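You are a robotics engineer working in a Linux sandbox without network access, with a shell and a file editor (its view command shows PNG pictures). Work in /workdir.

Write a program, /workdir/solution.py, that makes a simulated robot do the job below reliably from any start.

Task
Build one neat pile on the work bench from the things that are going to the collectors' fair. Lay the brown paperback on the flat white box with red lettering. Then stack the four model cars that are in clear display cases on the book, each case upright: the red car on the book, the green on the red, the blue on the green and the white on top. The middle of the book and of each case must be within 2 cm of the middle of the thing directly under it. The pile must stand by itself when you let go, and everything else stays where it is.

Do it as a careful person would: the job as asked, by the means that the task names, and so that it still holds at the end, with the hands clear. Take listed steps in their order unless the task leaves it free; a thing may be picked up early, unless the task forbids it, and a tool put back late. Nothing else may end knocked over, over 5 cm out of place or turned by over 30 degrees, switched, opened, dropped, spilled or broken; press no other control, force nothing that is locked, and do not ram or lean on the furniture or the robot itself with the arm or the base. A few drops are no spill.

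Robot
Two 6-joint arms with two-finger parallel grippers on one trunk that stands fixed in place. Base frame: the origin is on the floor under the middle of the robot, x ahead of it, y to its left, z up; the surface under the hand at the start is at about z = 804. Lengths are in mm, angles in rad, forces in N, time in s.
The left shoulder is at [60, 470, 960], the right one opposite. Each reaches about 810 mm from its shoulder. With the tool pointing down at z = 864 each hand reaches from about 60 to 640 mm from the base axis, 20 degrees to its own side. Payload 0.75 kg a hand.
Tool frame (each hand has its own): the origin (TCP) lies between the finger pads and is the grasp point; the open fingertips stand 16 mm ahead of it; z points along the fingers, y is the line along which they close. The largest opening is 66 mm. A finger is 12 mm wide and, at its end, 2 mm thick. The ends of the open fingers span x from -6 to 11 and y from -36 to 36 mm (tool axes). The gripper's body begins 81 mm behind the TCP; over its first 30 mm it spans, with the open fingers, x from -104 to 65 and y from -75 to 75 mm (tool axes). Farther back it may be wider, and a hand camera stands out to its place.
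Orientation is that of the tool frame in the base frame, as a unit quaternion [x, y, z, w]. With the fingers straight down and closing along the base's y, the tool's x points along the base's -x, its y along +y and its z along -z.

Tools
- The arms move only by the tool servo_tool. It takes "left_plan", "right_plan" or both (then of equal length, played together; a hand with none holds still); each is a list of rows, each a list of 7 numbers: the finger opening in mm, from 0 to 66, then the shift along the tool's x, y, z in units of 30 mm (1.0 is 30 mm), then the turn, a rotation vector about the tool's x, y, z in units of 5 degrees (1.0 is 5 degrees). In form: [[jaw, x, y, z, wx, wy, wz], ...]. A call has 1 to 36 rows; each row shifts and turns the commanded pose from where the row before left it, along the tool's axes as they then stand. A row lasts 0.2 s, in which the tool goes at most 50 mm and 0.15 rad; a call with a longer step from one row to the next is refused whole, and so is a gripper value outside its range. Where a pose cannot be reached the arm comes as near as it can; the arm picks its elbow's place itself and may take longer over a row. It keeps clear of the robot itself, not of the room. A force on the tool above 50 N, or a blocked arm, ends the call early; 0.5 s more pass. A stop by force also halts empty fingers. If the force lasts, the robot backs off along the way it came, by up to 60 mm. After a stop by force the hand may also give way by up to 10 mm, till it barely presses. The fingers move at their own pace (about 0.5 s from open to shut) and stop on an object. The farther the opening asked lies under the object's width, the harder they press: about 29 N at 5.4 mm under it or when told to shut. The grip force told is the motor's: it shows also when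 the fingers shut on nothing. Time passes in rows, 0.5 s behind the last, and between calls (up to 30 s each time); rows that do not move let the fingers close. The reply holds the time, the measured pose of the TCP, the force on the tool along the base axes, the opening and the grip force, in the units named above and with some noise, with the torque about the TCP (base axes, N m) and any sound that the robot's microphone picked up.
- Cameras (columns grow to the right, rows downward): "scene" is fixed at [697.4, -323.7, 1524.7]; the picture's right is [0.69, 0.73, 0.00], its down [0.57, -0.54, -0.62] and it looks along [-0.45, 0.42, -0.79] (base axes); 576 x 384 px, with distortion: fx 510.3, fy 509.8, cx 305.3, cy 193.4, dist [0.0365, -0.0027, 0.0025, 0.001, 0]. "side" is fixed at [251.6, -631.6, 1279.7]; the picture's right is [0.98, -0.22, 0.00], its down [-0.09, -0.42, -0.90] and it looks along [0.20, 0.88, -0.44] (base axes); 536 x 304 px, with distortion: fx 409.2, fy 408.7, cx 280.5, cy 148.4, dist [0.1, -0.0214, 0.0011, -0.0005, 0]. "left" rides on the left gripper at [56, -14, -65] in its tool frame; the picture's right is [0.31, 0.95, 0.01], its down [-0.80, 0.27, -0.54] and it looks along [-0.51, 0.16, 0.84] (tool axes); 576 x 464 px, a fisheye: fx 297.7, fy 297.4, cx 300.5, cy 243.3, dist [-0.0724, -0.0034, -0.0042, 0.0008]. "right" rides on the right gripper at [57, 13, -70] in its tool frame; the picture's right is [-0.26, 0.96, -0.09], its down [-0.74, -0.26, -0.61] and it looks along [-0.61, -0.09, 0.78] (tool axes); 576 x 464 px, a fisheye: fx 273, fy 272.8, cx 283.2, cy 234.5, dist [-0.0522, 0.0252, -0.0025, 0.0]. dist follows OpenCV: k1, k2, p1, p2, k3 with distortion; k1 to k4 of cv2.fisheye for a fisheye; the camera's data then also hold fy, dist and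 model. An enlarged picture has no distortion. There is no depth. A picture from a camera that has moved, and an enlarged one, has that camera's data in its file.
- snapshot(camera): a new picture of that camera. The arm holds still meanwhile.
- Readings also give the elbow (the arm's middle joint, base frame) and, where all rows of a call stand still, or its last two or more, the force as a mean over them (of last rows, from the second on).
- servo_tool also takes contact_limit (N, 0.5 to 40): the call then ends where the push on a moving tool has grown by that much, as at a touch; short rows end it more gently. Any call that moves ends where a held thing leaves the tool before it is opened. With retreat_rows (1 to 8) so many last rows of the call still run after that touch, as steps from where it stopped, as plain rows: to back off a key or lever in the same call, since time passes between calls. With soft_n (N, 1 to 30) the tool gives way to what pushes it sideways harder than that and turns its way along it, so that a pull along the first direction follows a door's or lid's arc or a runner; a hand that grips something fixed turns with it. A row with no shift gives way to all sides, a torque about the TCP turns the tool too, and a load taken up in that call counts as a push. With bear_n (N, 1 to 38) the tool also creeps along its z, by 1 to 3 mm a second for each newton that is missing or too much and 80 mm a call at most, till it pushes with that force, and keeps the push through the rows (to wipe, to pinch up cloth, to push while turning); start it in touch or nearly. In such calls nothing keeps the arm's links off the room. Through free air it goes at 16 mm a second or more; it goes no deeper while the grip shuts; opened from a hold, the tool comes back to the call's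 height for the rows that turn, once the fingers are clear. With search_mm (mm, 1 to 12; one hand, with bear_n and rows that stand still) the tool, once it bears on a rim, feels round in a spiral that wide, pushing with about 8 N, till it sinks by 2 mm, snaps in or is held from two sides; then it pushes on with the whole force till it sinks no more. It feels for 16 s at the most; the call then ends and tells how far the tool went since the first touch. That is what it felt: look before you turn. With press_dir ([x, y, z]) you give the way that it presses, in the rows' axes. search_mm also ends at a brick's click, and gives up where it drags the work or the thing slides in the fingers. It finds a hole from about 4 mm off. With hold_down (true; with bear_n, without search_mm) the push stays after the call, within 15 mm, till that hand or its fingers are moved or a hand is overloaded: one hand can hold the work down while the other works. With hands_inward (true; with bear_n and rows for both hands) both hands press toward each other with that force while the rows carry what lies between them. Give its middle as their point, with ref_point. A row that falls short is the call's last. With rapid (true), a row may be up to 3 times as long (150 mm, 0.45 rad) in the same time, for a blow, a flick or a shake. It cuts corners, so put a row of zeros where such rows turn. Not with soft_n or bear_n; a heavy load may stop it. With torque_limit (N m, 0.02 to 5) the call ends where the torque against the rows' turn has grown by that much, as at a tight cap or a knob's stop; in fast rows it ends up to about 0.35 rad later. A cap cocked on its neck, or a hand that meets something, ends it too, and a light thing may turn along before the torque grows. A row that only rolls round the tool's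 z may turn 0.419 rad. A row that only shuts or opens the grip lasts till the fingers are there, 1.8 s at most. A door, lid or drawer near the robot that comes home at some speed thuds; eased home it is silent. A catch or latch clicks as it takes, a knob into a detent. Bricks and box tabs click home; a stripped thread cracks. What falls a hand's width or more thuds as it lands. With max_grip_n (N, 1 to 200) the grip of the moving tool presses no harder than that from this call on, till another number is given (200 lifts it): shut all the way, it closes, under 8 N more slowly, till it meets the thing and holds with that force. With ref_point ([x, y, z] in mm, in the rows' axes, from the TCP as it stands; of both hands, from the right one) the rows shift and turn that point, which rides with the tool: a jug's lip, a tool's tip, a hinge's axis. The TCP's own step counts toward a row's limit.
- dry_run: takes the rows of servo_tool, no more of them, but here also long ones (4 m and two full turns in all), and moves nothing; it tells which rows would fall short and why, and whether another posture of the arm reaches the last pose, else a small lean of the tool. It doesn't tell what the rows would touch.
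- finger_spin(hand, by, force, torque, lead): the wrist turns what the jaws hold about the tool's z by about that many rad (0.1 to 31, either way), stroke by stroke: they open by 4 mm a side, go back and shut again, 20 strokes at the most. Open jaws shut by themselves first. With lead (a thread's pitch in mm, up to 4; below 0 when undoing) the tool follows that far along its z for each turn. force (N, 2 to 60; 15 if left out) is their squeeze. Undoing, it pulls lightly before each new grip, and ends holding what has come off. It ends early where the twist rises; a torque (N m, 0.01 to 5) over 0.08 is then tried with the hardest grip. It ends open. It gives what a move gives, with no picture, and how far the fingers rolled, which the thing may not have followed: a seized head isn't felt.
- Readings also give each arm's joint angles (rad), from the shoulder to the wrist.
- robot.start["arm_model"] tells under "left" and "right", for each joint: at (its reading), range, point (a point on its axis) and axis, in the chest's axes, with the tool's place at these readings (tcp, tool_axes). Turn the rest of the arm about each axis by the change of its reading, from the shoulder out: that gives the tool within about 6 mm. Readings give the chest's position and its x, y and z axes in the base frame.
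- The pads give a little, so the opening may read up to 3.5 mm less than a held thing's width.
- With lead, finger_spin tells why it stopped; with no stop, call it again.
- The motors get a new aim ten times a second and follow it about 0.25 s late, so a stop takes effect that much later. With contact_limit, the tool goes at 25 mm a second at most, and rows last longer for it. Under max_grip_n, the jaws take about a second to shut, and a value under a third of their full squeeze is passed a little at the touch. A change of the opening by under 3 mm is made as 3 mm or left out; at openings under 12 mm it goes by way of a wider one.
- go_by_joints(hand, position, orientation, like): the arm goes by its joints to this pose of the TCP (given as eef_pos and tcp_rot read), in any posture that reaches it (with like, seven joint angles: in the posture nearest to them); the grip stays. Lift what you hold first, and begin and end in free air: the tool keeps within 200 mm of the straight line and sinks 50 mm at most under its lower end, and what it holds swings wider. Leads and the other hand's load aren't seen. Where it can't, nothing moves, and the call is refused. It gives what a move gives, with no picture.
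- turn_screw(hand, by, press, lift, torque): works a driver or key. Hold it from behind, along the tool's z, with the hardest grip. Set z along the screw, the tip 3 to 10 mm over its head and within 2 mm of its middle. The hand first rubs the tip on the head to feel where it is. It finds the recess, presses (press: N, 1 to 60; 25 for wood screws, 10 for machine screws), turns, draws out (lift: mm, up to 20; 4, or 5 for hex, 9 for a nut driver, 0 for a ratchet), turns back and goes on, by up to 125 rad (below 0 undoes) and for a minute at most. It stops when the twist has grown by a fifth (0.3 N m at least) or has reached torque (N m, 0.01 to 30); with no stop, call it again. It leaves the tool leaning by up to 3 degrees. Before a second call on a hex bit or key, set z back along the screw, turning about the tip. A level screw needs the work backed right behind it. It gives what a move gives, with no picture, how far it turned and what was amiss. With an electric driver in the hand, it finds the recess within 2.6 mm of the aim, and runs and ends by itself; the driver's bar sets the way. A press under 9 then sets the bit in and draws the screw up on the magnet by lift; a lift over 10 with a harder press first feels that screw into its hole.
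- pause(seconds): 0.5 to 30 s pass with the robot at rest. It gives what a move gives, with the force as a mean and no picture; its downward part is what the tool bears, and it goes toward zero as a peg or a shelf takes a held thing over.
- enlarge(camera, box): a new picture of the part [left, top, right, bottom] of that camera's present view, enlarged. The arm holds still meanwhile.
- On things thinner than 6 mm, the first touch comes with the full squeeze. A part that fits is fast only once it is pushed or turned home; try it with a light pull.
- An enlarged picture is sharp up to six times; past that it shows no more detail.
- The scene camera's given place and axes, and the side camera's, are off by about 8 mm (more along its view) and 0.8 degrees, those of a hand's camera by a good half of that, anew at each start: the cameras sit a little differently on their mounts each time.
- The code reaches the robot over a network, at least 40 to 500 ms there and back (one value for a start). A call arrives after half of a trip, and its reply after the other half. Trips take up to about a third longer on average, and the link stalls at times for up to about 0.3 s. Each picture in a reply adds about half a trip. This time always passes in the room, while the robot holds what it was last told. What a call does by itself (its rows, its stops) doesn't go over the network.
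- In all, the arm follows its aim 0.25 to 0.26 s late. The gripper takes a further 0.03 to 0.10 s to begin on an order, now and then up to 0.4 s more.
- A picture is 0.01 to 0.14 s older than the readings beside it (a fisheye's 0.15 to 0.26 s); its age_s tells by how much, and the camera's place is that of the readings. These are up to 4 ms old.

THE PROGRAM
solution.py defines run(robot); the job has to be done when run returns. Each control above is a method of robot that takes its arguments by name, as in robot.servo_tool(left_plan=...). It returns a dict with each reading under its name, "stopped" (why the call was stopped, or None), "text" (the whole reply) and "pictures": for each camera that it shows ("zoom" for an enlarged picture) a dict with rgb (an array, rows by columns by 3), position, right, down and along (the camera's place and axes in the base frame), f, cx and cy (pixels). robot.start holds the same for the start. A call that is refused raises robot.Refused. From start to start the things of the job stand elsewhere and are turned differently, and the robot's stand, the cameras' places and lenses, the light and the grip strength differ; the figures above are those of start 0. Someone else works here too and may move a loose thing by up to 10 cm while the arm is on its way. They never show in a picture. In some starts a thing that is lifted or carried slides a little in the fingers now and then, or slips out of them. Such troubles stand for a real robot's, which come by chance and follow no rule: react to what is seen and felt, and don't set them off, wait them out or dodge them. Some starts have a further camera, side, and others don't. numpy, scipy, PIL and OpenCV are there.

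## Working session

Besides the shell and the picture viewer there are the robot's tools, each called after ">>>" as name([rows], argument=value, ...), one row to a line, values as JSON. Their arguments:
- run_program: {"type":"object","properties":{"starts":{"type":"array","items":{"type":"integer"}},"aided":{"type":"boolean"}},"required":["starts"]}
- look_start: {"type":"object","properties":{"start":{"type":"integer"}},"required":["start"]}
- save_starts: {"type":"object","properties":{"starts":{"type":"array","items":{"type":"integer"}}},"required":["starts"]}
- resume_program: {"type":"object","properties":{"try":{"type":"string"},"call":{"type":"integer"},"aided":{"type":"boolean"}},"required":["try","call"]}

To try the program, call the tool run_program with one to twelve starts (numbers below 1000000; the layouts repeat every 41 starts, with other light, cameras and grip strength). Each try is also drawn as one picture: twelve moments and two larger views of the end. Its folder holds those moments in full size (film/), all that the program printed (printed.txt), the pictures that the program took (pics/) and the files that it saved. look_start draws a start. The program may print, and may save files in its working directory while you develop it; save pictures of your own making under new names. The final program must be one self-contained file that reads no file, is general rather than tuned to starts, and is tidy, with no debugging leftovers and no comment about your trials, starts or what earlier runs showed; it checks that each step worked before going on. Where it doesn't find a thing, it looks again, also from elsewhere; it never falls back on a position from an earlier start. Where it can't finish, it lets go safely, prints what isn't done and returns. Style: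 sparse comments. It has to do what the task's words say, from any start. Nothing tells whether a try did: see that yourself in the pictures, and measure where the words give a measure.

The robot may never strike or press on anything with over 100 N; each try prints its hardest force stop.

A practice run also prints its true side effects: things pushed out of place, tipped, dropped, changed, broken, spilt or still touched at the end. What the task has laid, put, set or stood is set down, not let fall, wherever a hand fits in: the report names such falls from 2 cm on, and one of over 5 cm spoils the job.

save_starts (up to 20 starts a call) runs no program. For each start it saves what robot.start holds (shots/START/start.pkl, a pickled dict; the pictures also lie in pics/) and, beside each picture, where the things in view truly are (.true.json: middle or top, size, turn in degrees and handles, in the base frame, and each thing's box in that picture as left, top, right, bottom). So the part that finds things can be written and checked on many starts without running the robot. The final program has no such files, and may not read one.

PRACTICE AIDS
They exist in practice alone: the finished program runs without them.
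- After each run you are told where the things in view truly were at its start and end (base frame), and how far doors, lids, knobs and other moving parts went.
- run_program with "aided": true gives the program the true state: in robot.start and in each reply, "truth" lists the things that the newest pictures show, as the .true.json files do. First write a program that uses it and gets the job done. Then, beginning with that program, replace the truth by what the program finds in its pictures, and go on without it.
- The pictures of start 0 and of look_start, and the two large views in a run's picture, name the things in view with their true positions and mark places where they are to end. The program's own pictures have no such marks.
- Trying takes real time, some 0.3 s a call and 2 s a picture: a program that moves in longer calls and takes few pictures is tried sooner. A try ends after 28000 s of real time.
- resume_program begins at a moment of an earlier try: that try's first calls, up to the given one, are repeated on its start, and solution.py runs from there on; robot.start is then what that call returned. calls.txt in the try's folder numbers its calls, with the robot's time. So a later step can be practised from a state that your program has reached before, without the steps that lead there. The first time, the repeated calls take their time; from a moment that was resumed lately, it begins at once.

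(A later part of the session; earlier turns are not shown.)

```bash
cd /workdir && cmp solution.py dev/final.py && echo same && wc solution.py && cat dev/end.py && python dev/end.py 043_2052 043_2140 043_2270 043_2313 043_2406 043_1289
```

```text
same
  2401  14811 119076 solution.py
import sys
from PIL import Image
ims=[Image.open('/workdir/runs/'+r.replace('_','_start')+'/film.png').crop((0,600,1280,1000)) for r in sys.argv[1:]]
o=Image.new('RGB',(1280,400*len(ims)))
for i,m in enumerate(ims): o.paste(m,(0,400*i))
o.resize((960,300*len(ims))).save('/workdir/view/a.png')
```

View /workdir/view/a.png

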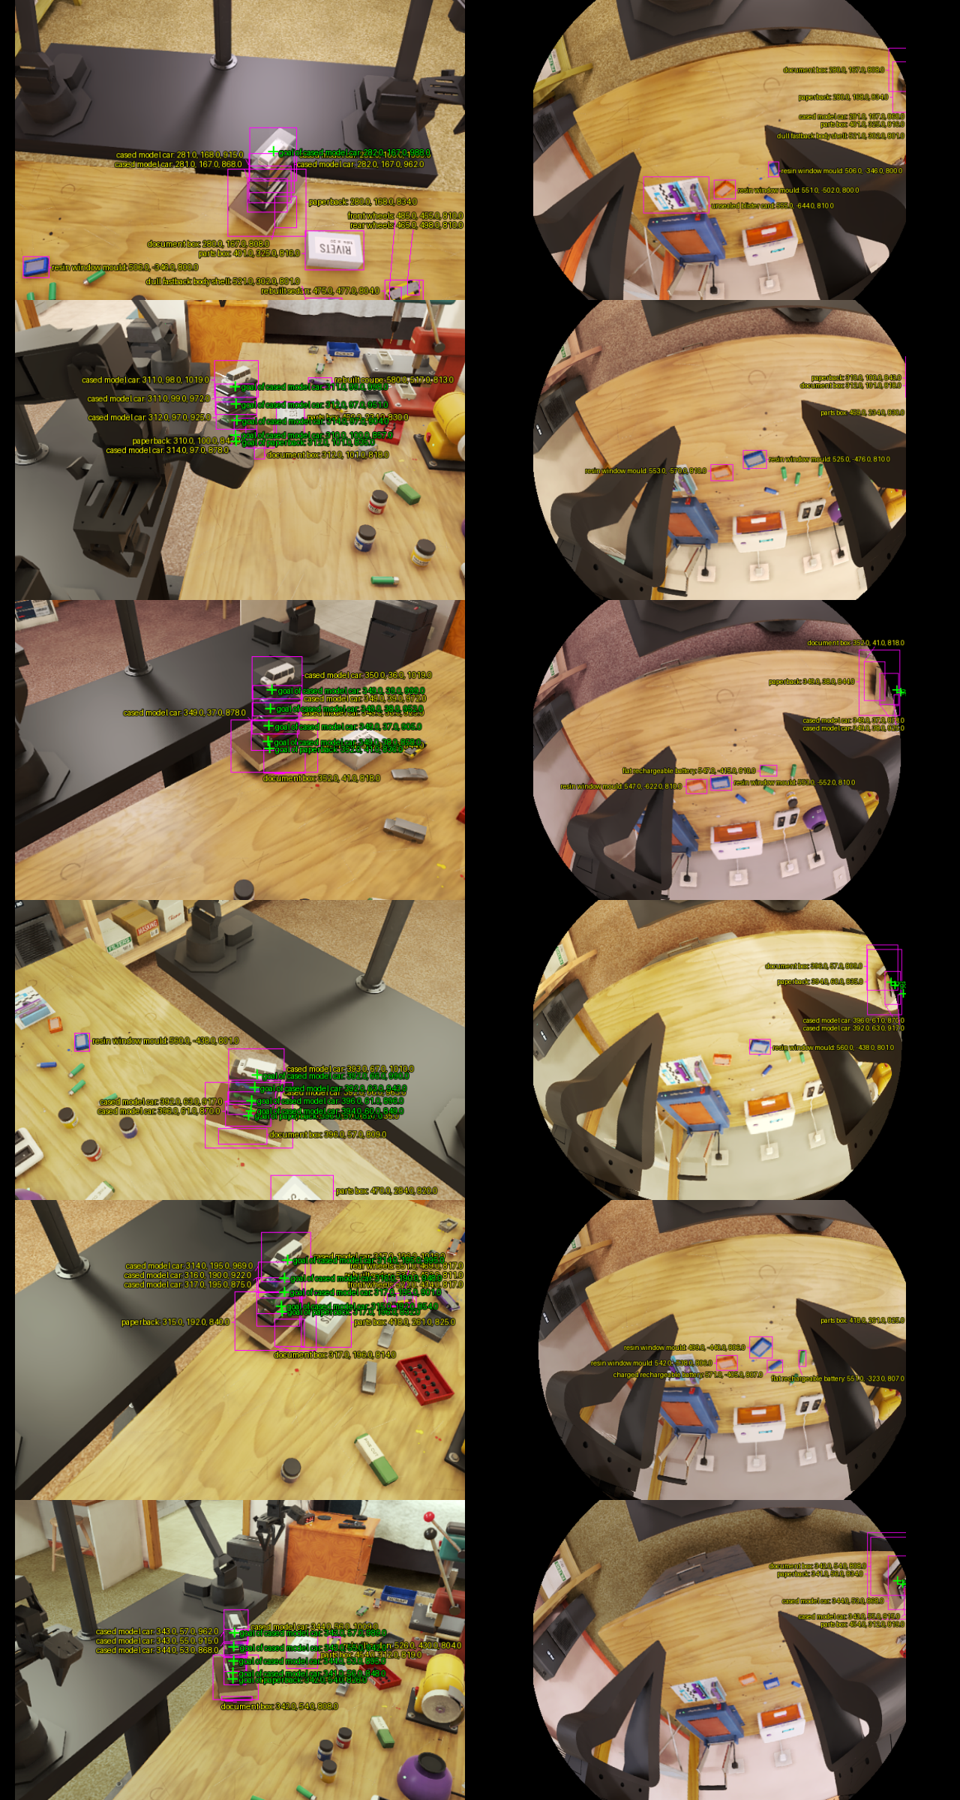

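>>> run_program(starts=[2505,2611,2739,2863,2958,3023])

```text
start 2505: the program ran to its end; ended at 397 s after 285 calls; force stops 0; side effects: none; picture: runs/044_start2505/film.png
truly, at the start (base frame, mm): paperback middle [326.0, 230.0, 836.0], turned -92.0 degrees; document box middle [307.0, 31.0, 811.0], turned 84.0 degrees; cased model car middle [392.0, 140.0, 820.0], turned -15.0 degrees; cased model car middle [530.0, -67.0, 820.0], turned 13.0 degrees; cased model car middle [311.0, -278.0, 820.0], turned -106.0 degrees; cased model car middle [431.0, -257.0, 820.0], turned -71.0 degrees; parts box middle [438.0, 294.0, 823.0], turned -89.0 degrees; dull van body shell middle [623.0, 202.0, 810.0], turned -153.0 degrees; dull fastback body shell middle [597.0, 286.0, 805.0], turned -104.0 degrees; paint jar cap middle [637.0, -39.0, 836.0], turned -79.0 degrees; rebuilt sedan middle [559.0, 376.0, 807.0], turned -108.0 degrees; paint jar middle [637.0, -39.0, 813.0], turned -79.0 degrees; paint jar cap middle [576.0, -142.0, 836.0], turned -102.0 degrees; paint jar middle [576.0, -142.0, 813.0], turned -102.0 degrees; polishing compound bar middle [700.0, 61.0, 808.0], turned 39.0 degrees; flat rechargeable battery middle [541.0, -248.0, 803.0], turned -3.0 degrees
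truly, at the end (base frame, mm): paperback middle [308.0, 29.0, 837.0], turned 157.0 degrees; document box middle [307.0, 31.0, 811.0], turned 84.0 degrees; cased model car middle [310.0, 28.0, 872.0], turned 83.0 degrees; cased model car middle [312.0, 29.0, 919.0], turned 82.0 degrees; cased model car middle [311.0, 29.0, 966.0], turned -98.0 degrees; cased model car middle [311.0, 28.0, 1013.0], turned -98.0 degrees; parts box middle [438.0, 294.0, 823.0], turned -89.0 degrees; resin window mould middle [542.0, -433.0, 803.0], turned -70.0 degrees; front wheels middle [552.0, 354.0, 813.0], turned to -0.0 degrees (shut 0.0, open 360.0); rear wheels middle [566.0, 399.0, 813.0], turned to -0.0 degrees (shut 0.0, open 360.0); rebuilt sedan middle [559.0, 376.0, 807.0], turned -108.0 degrees
truly, parts that move: front wheels turns from 0 (shut) to 360 (open) degrees: -0 at the start, -0 to -0 on the way, -0 at the end; rear wheels turns from 0 (shut) to 360 (open) degrees: -0 at the start, -0 to -0 on the way, -0 at the end; press lever turns from 0 (shut) to 85 (open) degrees: -0 at the start, -0 to -0 on the way, -0 at the end; front wheels turns from 0 (shut) to 360 (open) degrees: -0 at the start, -0 to -0 on the way, -0 at the end; front wheels turns from 0 (shut) to 360 (open) degrees: -0 at the start, -0 to -0 on the way, -0 at the end; rear wheels turns from 0 (shut) to 360 (open) degrees: -0 at the start, -0 to -0 on the way, -0 at the end; rear wheels turns from 0 (shut) to 360 (open) degrees: -0 at the start, -0 to -0 on the way, -0 at the end; battery contact spring slides from 0 (shut) to 2 (open) mm: -0 at the start, -0 to -0 on the way, -0 at the end

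start 2611: the program ran to its end; ended at 522 s after 405 calls; force stops 0; side effects: none; picture: runs/044_start2611/film.png
truly, at the start (base frame, mm): paperback middle [456.0, 155.0, 860.0], turned 90.0 degrees; document box middle [317.0, 196.0, 814.0], turned 84.0 degrees; cased model car middle [529.0, 68.0, 823.0], turned 1.0 degrees; cased model car middle [455.0, -1.0, 823.0], turned -17.0 degrees; cased model car middle [336.0, -59.0, 823.0], turned -77.0 degrees; cased model car middle [373.0, -173.0, 823.0], turned -80.0 degrees; parts box middle [421.0, 262.0, 825.0], turned -90.0 degrees; dull van body shell middle [577.0, 180.0, 813.0], turned -68.0 degrees; dull fastback body shell middle [557.0, 324.0, 808.0], turned -79.0 degrees; paint jar cap middle [547.0, -109.0, 840.0], turned -60.0 degrees; paint jar middle [547.0, -109.0, 816.0], turned -60.0 degrees; front wheels middle [520.0, 434.0, 817.0], turned to -0.0 degrees (shut 0.0, open 360.0); wheel axle middle [649.0, 273.0, 808.0], turned -37.0 degrees; polishing compound bar middle [666.0, 14.0, 811.0], turned -29.0 degrees; wheel axle middle [662.0, 267.0, 808.0], turned -37.0 degrees; wheel axle middle [674.0, 254.0, 808.0], turned -37.0 degrees
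truly, at the end (base frame, mm): paperback middle [316.0, 191.0, 840.0], turned 98.0 degrees; document box middle [317.0, 196.0, 814.0], turned 84.0 degrees; cased model car middle [317.0, 192.0, 875.0], turned 84.0 degrees; cased model car middle [318.0, 190.0, 922.0], turned -97.0 degrees; cased model car middle [317.0, 192.0, 969.0], turned -97.0 degrees; cased model car middle [317.0, 194.0, 1016.0], turned -97.0 degrees; resin window mould middle [499.0, -440.0, 806.0], turned -44.0 degrees; parts box middle [421.0, 262.0, 825.0], turned -90.0 degrees; front wheels middle [520.0, 434.0, 817.0], turned to -0.0 degrees (shut 0.0, open 360.0); rebuilt sedan middle [535.0, 452.0, 811.0], turned -132.0 degrees; rear wheels middle [551.0, 469.0, 817.0], turned to -0.0 degrees (shut 0.0, open 360.0); resin window mould middle [542.0, -538.0, 806.0], turned -80.0 degrees; charged rechargeable battery middle [571.0, -405.0, 807.0], turned -50.0 degrees; flat rechargeable battery middle [551.0, -323.0, 807.0], turned -1.0 degrees
truly, parts that move: front wheels turns from 0 (shut) to 360 (open) degrees: -0 at the start, -0 to -0 on the way, -0 at the end; rear wheels turns from 0 (shut) to 360 (open) degrees: -0 at the start, -0 to -0 on the way, -0 at the end; rear wheels turns from 0 (shut) to 360 (open) degrees: -0 at the start, -0 to -0 on the way, -0 at the end; rear wheels turns from 0 (shut) to 360 (open) degrees: -0 at the start, -0 to -0 on the way, -0 at the end; front wheels turns from 0 (shut) to 360 (open) degrees: -0 at the start, -0 to -0 on the way, -0 at the end; front wheels turns from 0 (shut) to 360 (open) degrees: -0 at the start, -0 to -0 on the way, -0 at the end; buffer switch turns from -12 (shut) to 12 (open) degrees: -12 at the start, -12 to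 -12 on the way, -12 at the end; battery contact spring slides from 0 (shut) to 2 (open) mm: -0 at the start, -0 to -0 on the way, -0 at the end
Looking again: the green is not where it should be.

start 2739: the program ran to its end; ended at 561 s after 357 calls; force stops 0; side effects: none; picture: runs/044_start2739/film.png
truly, at the start (base frame, mm): paperback middle [548.0, 307.0, 862.0], turned -97.0 degrees; document box middle [357.0, 21.0, 819.0], turned -92.0 degrees; cased model car middle [532.0, 175.0, 828.0], turned -15.0 degrees; cased model car middle [541.0, 28.0, 828.0], turned 7.0 degrees; cased model car middle [349.0, -167.0, 828.0], turned -86.0 degrees; cased model car middle [514.0, -139.0, 828.0], turned -86.0 degrees; paint jar cap middle [606.0, -131.0, 844.0], turned -125.0 degrees; paint jar middle [606.0, -131.0, 821.0], turned -125.0 degrees; flat rechargeable battery middle [583.0, -246.0, 811.0], turned -32.0 degrees; flat rechargeable battery middle [618.0, -322.0, 811.0], turned -14.0 degrees; parts box middle [548.0, 306.0, 828.0], turned -97.0 degrees; paint jar cap middle [716.0, -233.0, 844.0], turned -114.0 degrees; flat rechargeable battery middle [687.0, -294.0, 811.0], turned -40.0 degrees; paint jar middle [716.0, -233.0, 821.0], turned -114.0 degrees; resin window mould middle [615.0, -398.0, 811.0], turned -94.0 degrees; paint jar cap middle [748.0, -108.0, 844.0], turned -143.0 degrees
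truly, at the end (base frame, mm): paperback middle [359.0, 26.0, 845.0], turned -131.0 degrees; document box middle [357.0, 21.0, 819.0], turned -92.0 degrees; cased model car middle [358.0, 27.0, 879.0], turned 89.0 degrees; cased model car middle [360.0, 27.0, 926.0], turned -91.0 degrees; cased model car middle [362.0, 25.0, 973.0], turned -91.0 degrees; cased model car middle [362.0, 28.0, 1020.0], turned -91.0 degrees; parts box middle [548.0, 306.0, 828.0], turned -97.0 degrees; unsealed blister card middle [563.0, -676.0, 821.0], turned 173.0 degrees
truly, parts that move: front wheels turns from 0 (shut) to 360 (open) degrees: -0 at the start, -0 to -0 on the way, -0 at the end; rear wheels turns from 0 (shut) to 360 (open) degrees: -0 at the start, -0 to -0 on the way, -0 at the end; front wheels turns from 0 (shut) to 360 (open) degrees: -0 at the start, -0 to -0 on the way, -0 at the end; front wheels turns from 0 (shut) to 360 (open) degrees: -0 at the start, -0 to -0 on the way, -0 at the end; rear wheels turns from 0 (shut) to 360 (open) degrees: -0 at the start, -0 to -0 on the way, -0 at the end; rear wheels turns from 0 (shut) to 360 (open) degrees: -0 at the start, -0 to -0 on the way, -0 at the end; drill feed lever turns from 0 (shut) to 62 (open) degrees: -0 at the start, -0 to -0 on the way, -0 at the end; press lever turns from 0 (shut) to 85 (open) degrees: -0 at the start, -0 to -0 on the way, -0 at the end
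Looking again: the white is not where it should be.

start 2863: the program ran to its end; ended at 604 s after 395 calls; force stops 0; side effects: none; picture: runs/044_start2863/film.png
truly, at the start (base frame, mm): paperback middle [477.0, 257.0, 863.0], turned -83.0 degrees; document box middle [410.0, -58.0, 813.0], turned 105.0 degrees; cased model car middle [604.0, 48.0, 822.0], turned 26.0 degrees; cased model car middle [573.0, -76.0, 822.0], turned -6.0 degrees; cased model car middle [400.0, -264.0, 822.0], turned -74.0 degrees; cased model car middle [521.0, -219.0, 822.0], turned -101.0 degrees; parts box middle [477.0, 256.0, 825.0], turned -83.0 degrees
truly, at the end (base frame, mm): paperback middle [411.0, -62.0, 839.0], turned 83.0 degrees; document box middle [410.0, -58.0, 813.0], turned 105.0 degrees; cased model car middle [412.0, -60.0, 874.0], turned 107.0 degrees; cased model car middle [412.0, -57.0, 920.0], turned 106.0 degrees; cased model car middle [409.0, -56.0, 967.0], turned -74.0 degrees; cased model car middle [408.0, -60.0, 1014.0], turned -75.0 degrees; parts box middle [477.0, 256.0, 825.0], turned -83.0 degrees; front wheels middle [561.0, 351.0, 816.0], turned to -0.0 degrees (shut 0.0, open 360.0)
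truly, parts that move: front wheels turns from 0 (shut) to 360 (open) degrees: -0 at the start, -0 to -0 on the way, -0 at the end; front wheels turns from 0 (shut) to 360 (open) degrees: -0 at the start, -0 to -0 on the way, -0 at the end; rear wheels turns from 0 (shut) to 360 (open) degrees: -0 at the start, -0 to -0 on the way, -0 at the end; front wheels turns from 0 (shut) to 360 (open) degrees: -0 at the start, -0 to -0 on the way, -0 at the end; rear wheels turns from 0 (shut) to 360 (open) degrees: -0 at the start, -0 to -0 on the way, -0 at the end; press lever turns from 0 (shut) to 85 (open) degrees: -0 at the start, -0 to -0 on the way, -0 at the end; rear wheels turns from 0 (shut) to 360 (open) degrees: -0 at the start, -0 to -0 on the way, -0 at the end; battery contact spring slides from 0 (shut) to 2 (open) mm: -0 at the start, -0 to -0 on the way, -0 at the end
Looking again: the red is not where it should be.

start 2958: the program ran to its end; ended at 420 s after 286 calls; force stops 0; side effects: none; picture: runs/044_start2958/film.png
truly, at the start (base frame, mm): paperback middle [446.0, 257.0, 866.0], turned 142.0 degrees; document box middle [300.0, 104.0, 819.0], turned 5.0 degrees; cased model car middle [514.0, 177.0, 828.0], turned -11.0 degrees; cased model car middle [464.0, -86.0, 828.0], turned -14.0 degrees; cased model car middle [283.0, -70.0, 828.0], turned -87.0 degrees; cased model car middle [402.0, -208.0, 828.0], turned -95.0 degrees; parts box middle [427.0, 303.0, 830.0], turned -87.0 degrees; paint jar cap middle [567.0, -107.0, 844.0], turned -67.0 degrees; paint jar middle [567.0, -107.0, 821.0], turned -67.0 degrees; dull fastback body shell middle [539.0, 350.0, 813.0], turned -127.0 degrees; dull van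 body shell middle [634.0, 162.0, 818.0], turned -140.0 degrees; flat rechargeable battery middle [588.0, -187.0, 811.0], turned -18.0 degrees; front wheels middle [507.0, 469.0, 822.0], turned to -0.0 degrees (shut 0.0, open 360.0); polishing compound bar middle [657.0, 92.0, 816.0], turned 50.0 degrees; flat rechargeable battery middle [593.0, -244.0, 811.0], turned -30.0 degrees
truly, at the end (base frame, mm): paperback middle [301.0, 101.0, 845.0], turned 108.0 degrees; document box middle [300.0, 104.0, 819.0], turned 5.0 degrees; cased model car middle [302.0, 102.0, 880.0], turned 96.0 degrees; cased model car middle [302.0, 103.0, 927.0], turned 96.0 degrees; cased model car middle [302.0, 104.0, 974.0], turned -85.0 degrees; cased model car middle [301.0, 105.0, 1021.0], turned -85.0 degrees; parts box middle [427.0, 303.0, 830.0], turned -87.0 degrees; rebuilt sedan middle [517.0, 490.0, 815.0], turned -114.0 degrees; resin window mould middle [542.0, -409.0, 811.0], turned -59.0 degrees; resin window mould middle [543.0, -524.0, 811.0], turned -112.0 degrees; dull fastback body shell middle [539.0, 350.0, 813.0], turned -127.0 degrees; rebuilt coupe middle [564.0, 611.0, 814.0], turned -48.0 degrees
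truly, parts that move: front wheels turns from 0 (shut) to 360 (open) degrees: -0 at the start, -0 to -0 on the way, -0 at the end; press lever turns from 0 (shut) to 85 (open) degrees: -0 at the start, -0 to -0 on the way, -0 at the end; rear wheels turns from 0 (shut) to 360 (open) degrees: -0 at the start, -0 to -0 on the way, -0 at the end; front wheels turns from 0 (shut) to 360 (open) degrees: -0 at the start, -0 to -0 on the way, -0 at the end; front wheels turns from 0 (shut) to 360 (open) degrees: -0 at the start, -0 to -0 on the way, -0 at the end; buffer switch turns from -12 (shut) to 12 (open) degrees: -12 at the start, -12 to -12 on the way, -12 at the end; battery contact spring slides from 0 (shut) to 2 (open) mm: -0 at the start, -0 to -0 on the way, -0 at the end; drill feed lever turns from 0 (shut) to 62 (open) degrees: -0 at the start, -0 to -0 on the way, -0 at the end

start 3023: the program ran to its end; ended at 392 s after 276 calls; force stops 0; side effects: none; picture: runs/044_start3023/film.png
truly, at the start (base frame, mm): paperback middle [471.0, 246.0, 870.0], turned -94.0 degrees; document box middle [322.0, 12.0, 820.0], turned 61.0 degrees; cased model car middle [532.0, 105.0, 828.0], turned -2.0 degrees; cased model car middle [565.0, 28.0, 828.0], turned 12.0 degrees; cased model car middle [310.0, -257.0, 828.0], turned -94.0 degrees; cased model car middle [426.0, -99.0, 828.0], turned -82.0 degrees; parts box middle [471.0, 245.0, 832.0], turned -94.0 degrees; dull fastback body shell middle [600.0, 238.0, 813.0], turned -119.0 degrees; dull van body shell middle [643.0, 114.0, 819.0], turned -70.0 degrees; wheel axle middle [681.0, 197.0, 813.0], turned -118.0 degrees; front wheels middle [653.0, 346.0, 822.0],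 turned to -0.0 degrees (shut 0.0, open 360.0); rebuilt sedan middle [639.0, 365.0, 816.0], turned -54.0 degrees; wheel axle middle [689.0, 207.0, 813.0], turned -118.0 degrees; wheel axle middle [697.0, 227.0, 813.0], turned -118.0 degrees; axle tray middle [696.0, 225.0, 815.0], turned -118.0 degrees; wheel axle middle [707.0, 240.0, 813.0], turned -118.0 degrees
truly, at the end (base frame, mm): paperback middle [326.0, 21.0, 846.0], turned -124.0 degrees; document box middle [322.0, 12.0, 820.0], turned 61.0 degrees; cased model car middle [326.0, 22.0, 880.0], turned -118.0 degrees; cased model car middle [329.0, 21.0, 927.0], turned 62.0 degrees; cased model car middle [330.0, 22.0, 974.0], turned -117.0 degrees; cased model car middle [331.0, 22.0, 1021.0], turned -117.0 degrees; resin window mould middle [534.0, -492.0, 812.0], turned -94.0 degrees; resin window mould middle [529.0, -562.0, 812.0], turned -84.0 degrees; parts box middle [475.0, 255.0, 832.0], turned -92.0 degrees; flat rechargeable battery middle [539.0, -348.0, 812.0], turned -15.0 degrees; unsealed blister card middle [531.0, -735.0, 822.0], turned 176.0 degrees
truly, parts that move: front wheels turns from 0 (shut) to 360 (open) degrees: -0 at the start, -0 to -0 on the way, -0 at the end; rear wheels turns from 0 (shut) to 360 (open) degrees: -0 at the start, -0 to -0 on the way, -0 at the end; rear wheels turns from 0 (shut) to 360 (open) degrees: -0 at the start, -0 to -0 on the way, -0 at the end; front wheels turns from 0 (shut) to 360 (open) degrees: -0 at the start, -0 to -0 on the way, -0 at the end; rear wheels turns from 0 (shut) to 360 (open) degrees: -0 at the start, -0 to -0 on the way, -0 at the end; front wheels turns from 0 (shut) to 360 (open) degrees: -0 at the start, -0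 to -0 on the way, -0 at the end; battery contact spring slides from 0 (shut) to 2 (open) mm: -0 at the start, -0 to -0 on the way, -0 at the end
```

```bash
cd /workdir && python dev/end.py 044_2505 044_2611 044_2739 044_2863 044_2958 044_3023 && ls runs/044_start2505 && ls runs/044_start2505/film && ls runs/044_start2505/pics | tail -8
```

```text
calls.txt
film
film.png
pics
printed.txt
solution.py
00_0s.png
01_21s.png
02_38s.png
03_79s.png
04_102s.png
05_121s.png
06_151s.png
07_179s.png
08_224s.png
09_282s.png
10_334s.png
11_397s.png
310_right.json
310_right.png
319_right.json
319_right.png
320_zoom.json
320_zoom.png
324_zoom.json
324_zoom.png
```

View /workdir/view/a.png

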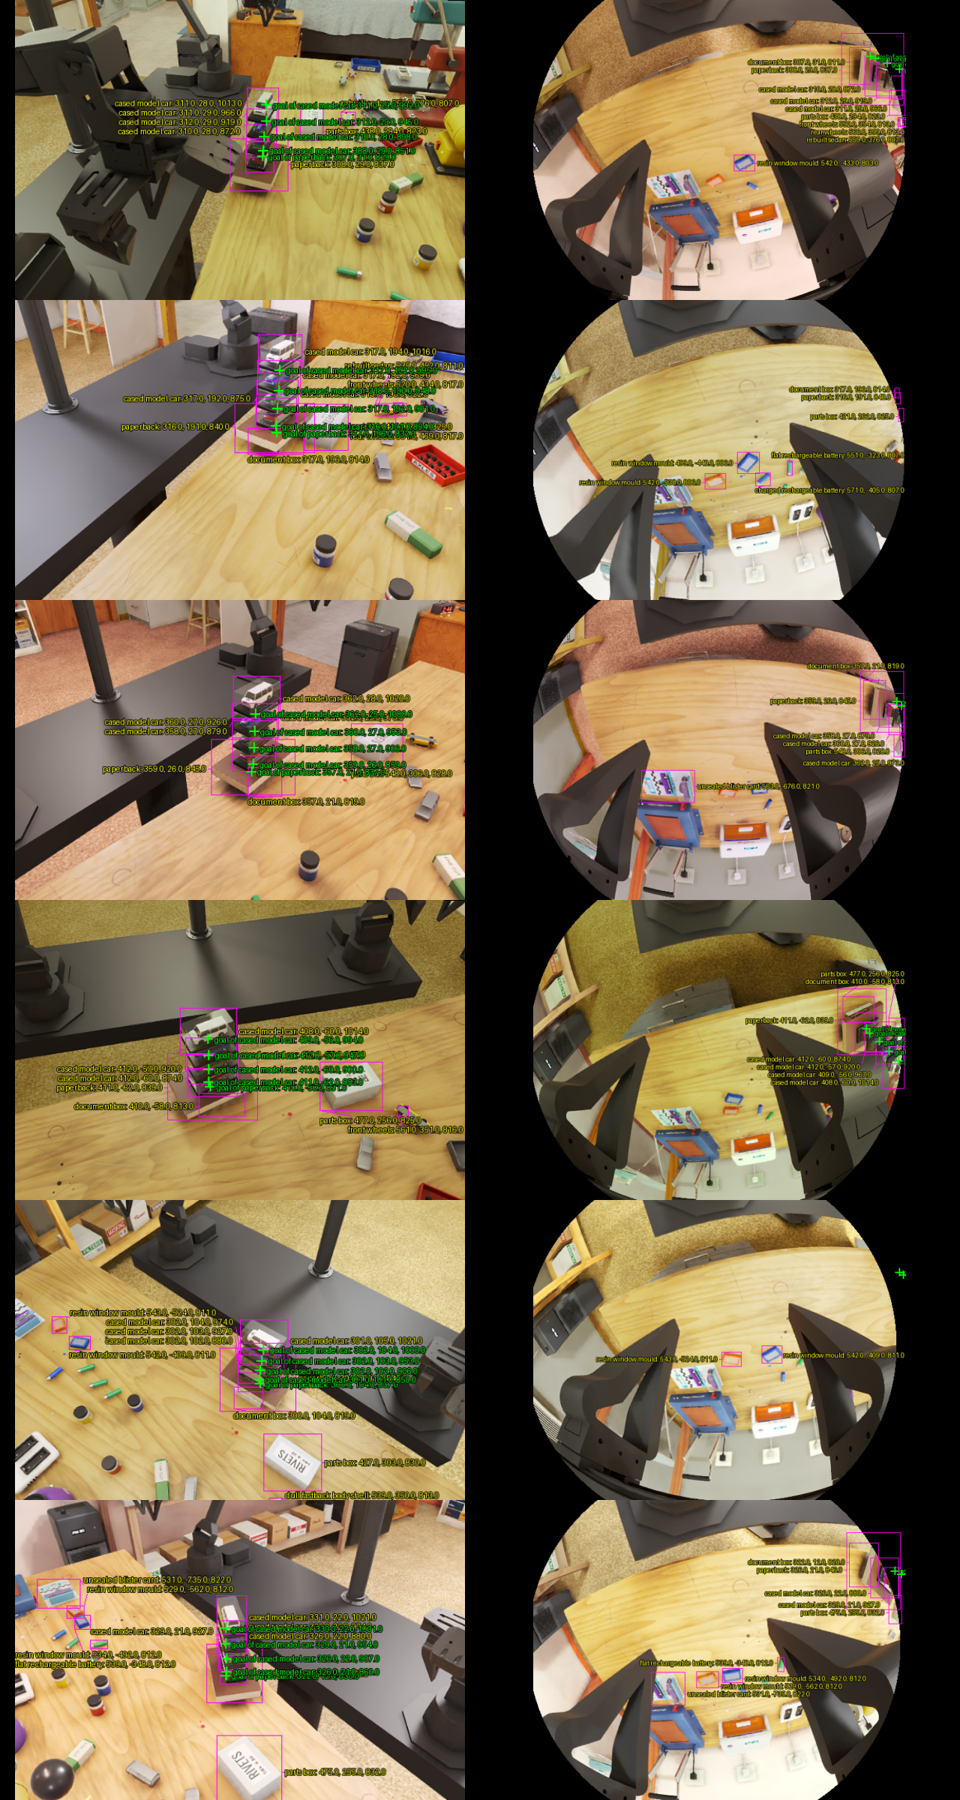

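```bash
cd /workdir && python - <<'E'
import glob
from PIL import Image, ImageDraw
runs=['043_start%d'%n for n in (1289,2052,2140,2270,2313,2406)]+['044_start%d'%n for n in (2505,2611,2739,2863,2958,3023)]
o=Image.new('RGB',(4*330,3*330))
for i,r in enumerate(runs):
    f=sorted(glob.glob(f'runs/{r}/pics/*_zoom.png'))[-1]
    m=Image.open(f).convert('RGB'); m.thumbnail((330,330))
    ImageDraw.Draw(m).text((4,4),r[9:],fill=(255,255,0))
    o.paste(m,(330*(i%4),330*(i//4)))
o.save('view/b.png')
E
for r in runs/043_start* runs/044_start*; do cmp $r/solution.py solution.py && echo "$r same: $(cat $r/printed.txt | tr '\n' '|')"; done
grep -n "open(\|pickle\|json\|truth\|dbg\|imwrite\|\.save(\|import " solution.py; grep -n "#" solution.py | head -60; grep -n "print(" solution.py
```

```text
runs/043_start1289 same: 
runs/043_start2052 same: 
runs/043_start2140 same: Looking again: the white is not properly held.|
runs/043_start2270 same: 
runs/043_start2313 same: Looking again: the red is not where it should be.|
runs/043_start2406 same: Looking again: the green is not where it should be.|
runs/044_start2505 same: 
runs/044_start2611 same: Looking again: the green is not where it should be.|
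runs/044_start2739 same: Looking again: the white is not where it should be.|
runs/044_start2863 same: Looking again: the red is not where it should be.|
runs/044_start2958 same: 
runs/044_start3023 same: 
7:import collections
8:import contextlib
9:import copy
10:import functools
11:import itertools
13:import cv2
14:import numpy as np
15:from scipy import ndimage
16:from scipy.spatial import cKDTree
17:from scipy.spatial.transform import Rotation
1724:        free &= in_the_open(arms, book, poses, 10)
1801:def in_the_open(arms, book, poses, spare=0):
1811:        if not in_the_open(arms, book, case.pose):
32:# ---------------------------------------------------------------- geometry
133:# ---------------------------------------------------------------- pictures
247:# ---------------------------------------------------------------- the bench's grain as a map
375:# ---------------------------------------------------------------- edges
441:# ---------------------------------------------------------------- arms
721:# ---------------------------------------------------------------- the hand's shape, in tool axes
789:# ---------------------------------------------------------------- things
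791:# Outer size, the slab's size, and how far the slab's middle lies over the thing's.
953:# ---------------------------------------------------------------- finding things in many views
1177:# ---------------------------------------------------------------- room to move
1372:# ---------------------------------------------------------------- planning
1377:# A way in runs through hover, ready, inside, shut and lifted; a way down through above, down, released, out and away.
1662:# ---------------------------------------------------------------- what to do next
1860:# ---------------------------------------------------------------- looking
1862:# Left hand's places for a survey (x, y, z, lean, roll); the right hand's are their mirror images.
1979:# ---------------------------------------------------------------- the job
1390:def footprint(book):
1537:    room = min(room, world.clearance(footprint(book), beneath).min() - 3)
1538:    cost = ((slope - 12) / 4) ** 2 + (offset / 12) ** 2 + 4 * (offset > 11) + world.doubt(footprint(book)) / 8
1597:    room = [world.clearance(footprint(book) + step, beneath).min() for step in np.linspace(0 * shift, shift, 16)]
1651:        room = world.clearance(footprint(book.at(goal)), ["book", support.name]).min() - 3
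2372:                print(f"Looking again: {trouble}.")
2401:        print(f"Not done ({trouble}). Not on the pile:", ", ".join(PILE[max(pile_count(job.things), 1):]))
```

View /workdir/view/b.png

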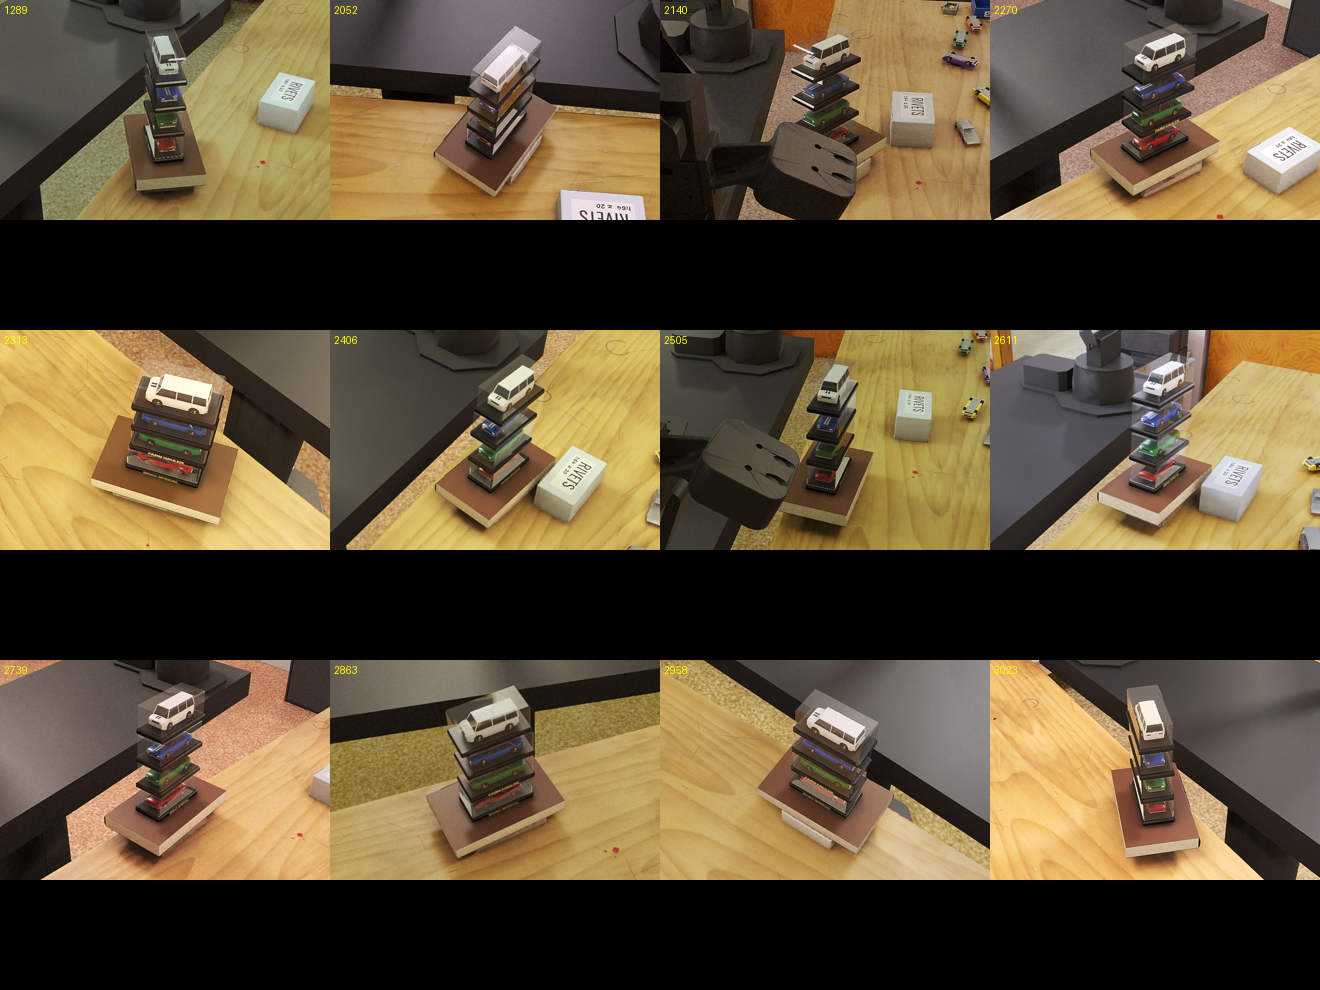

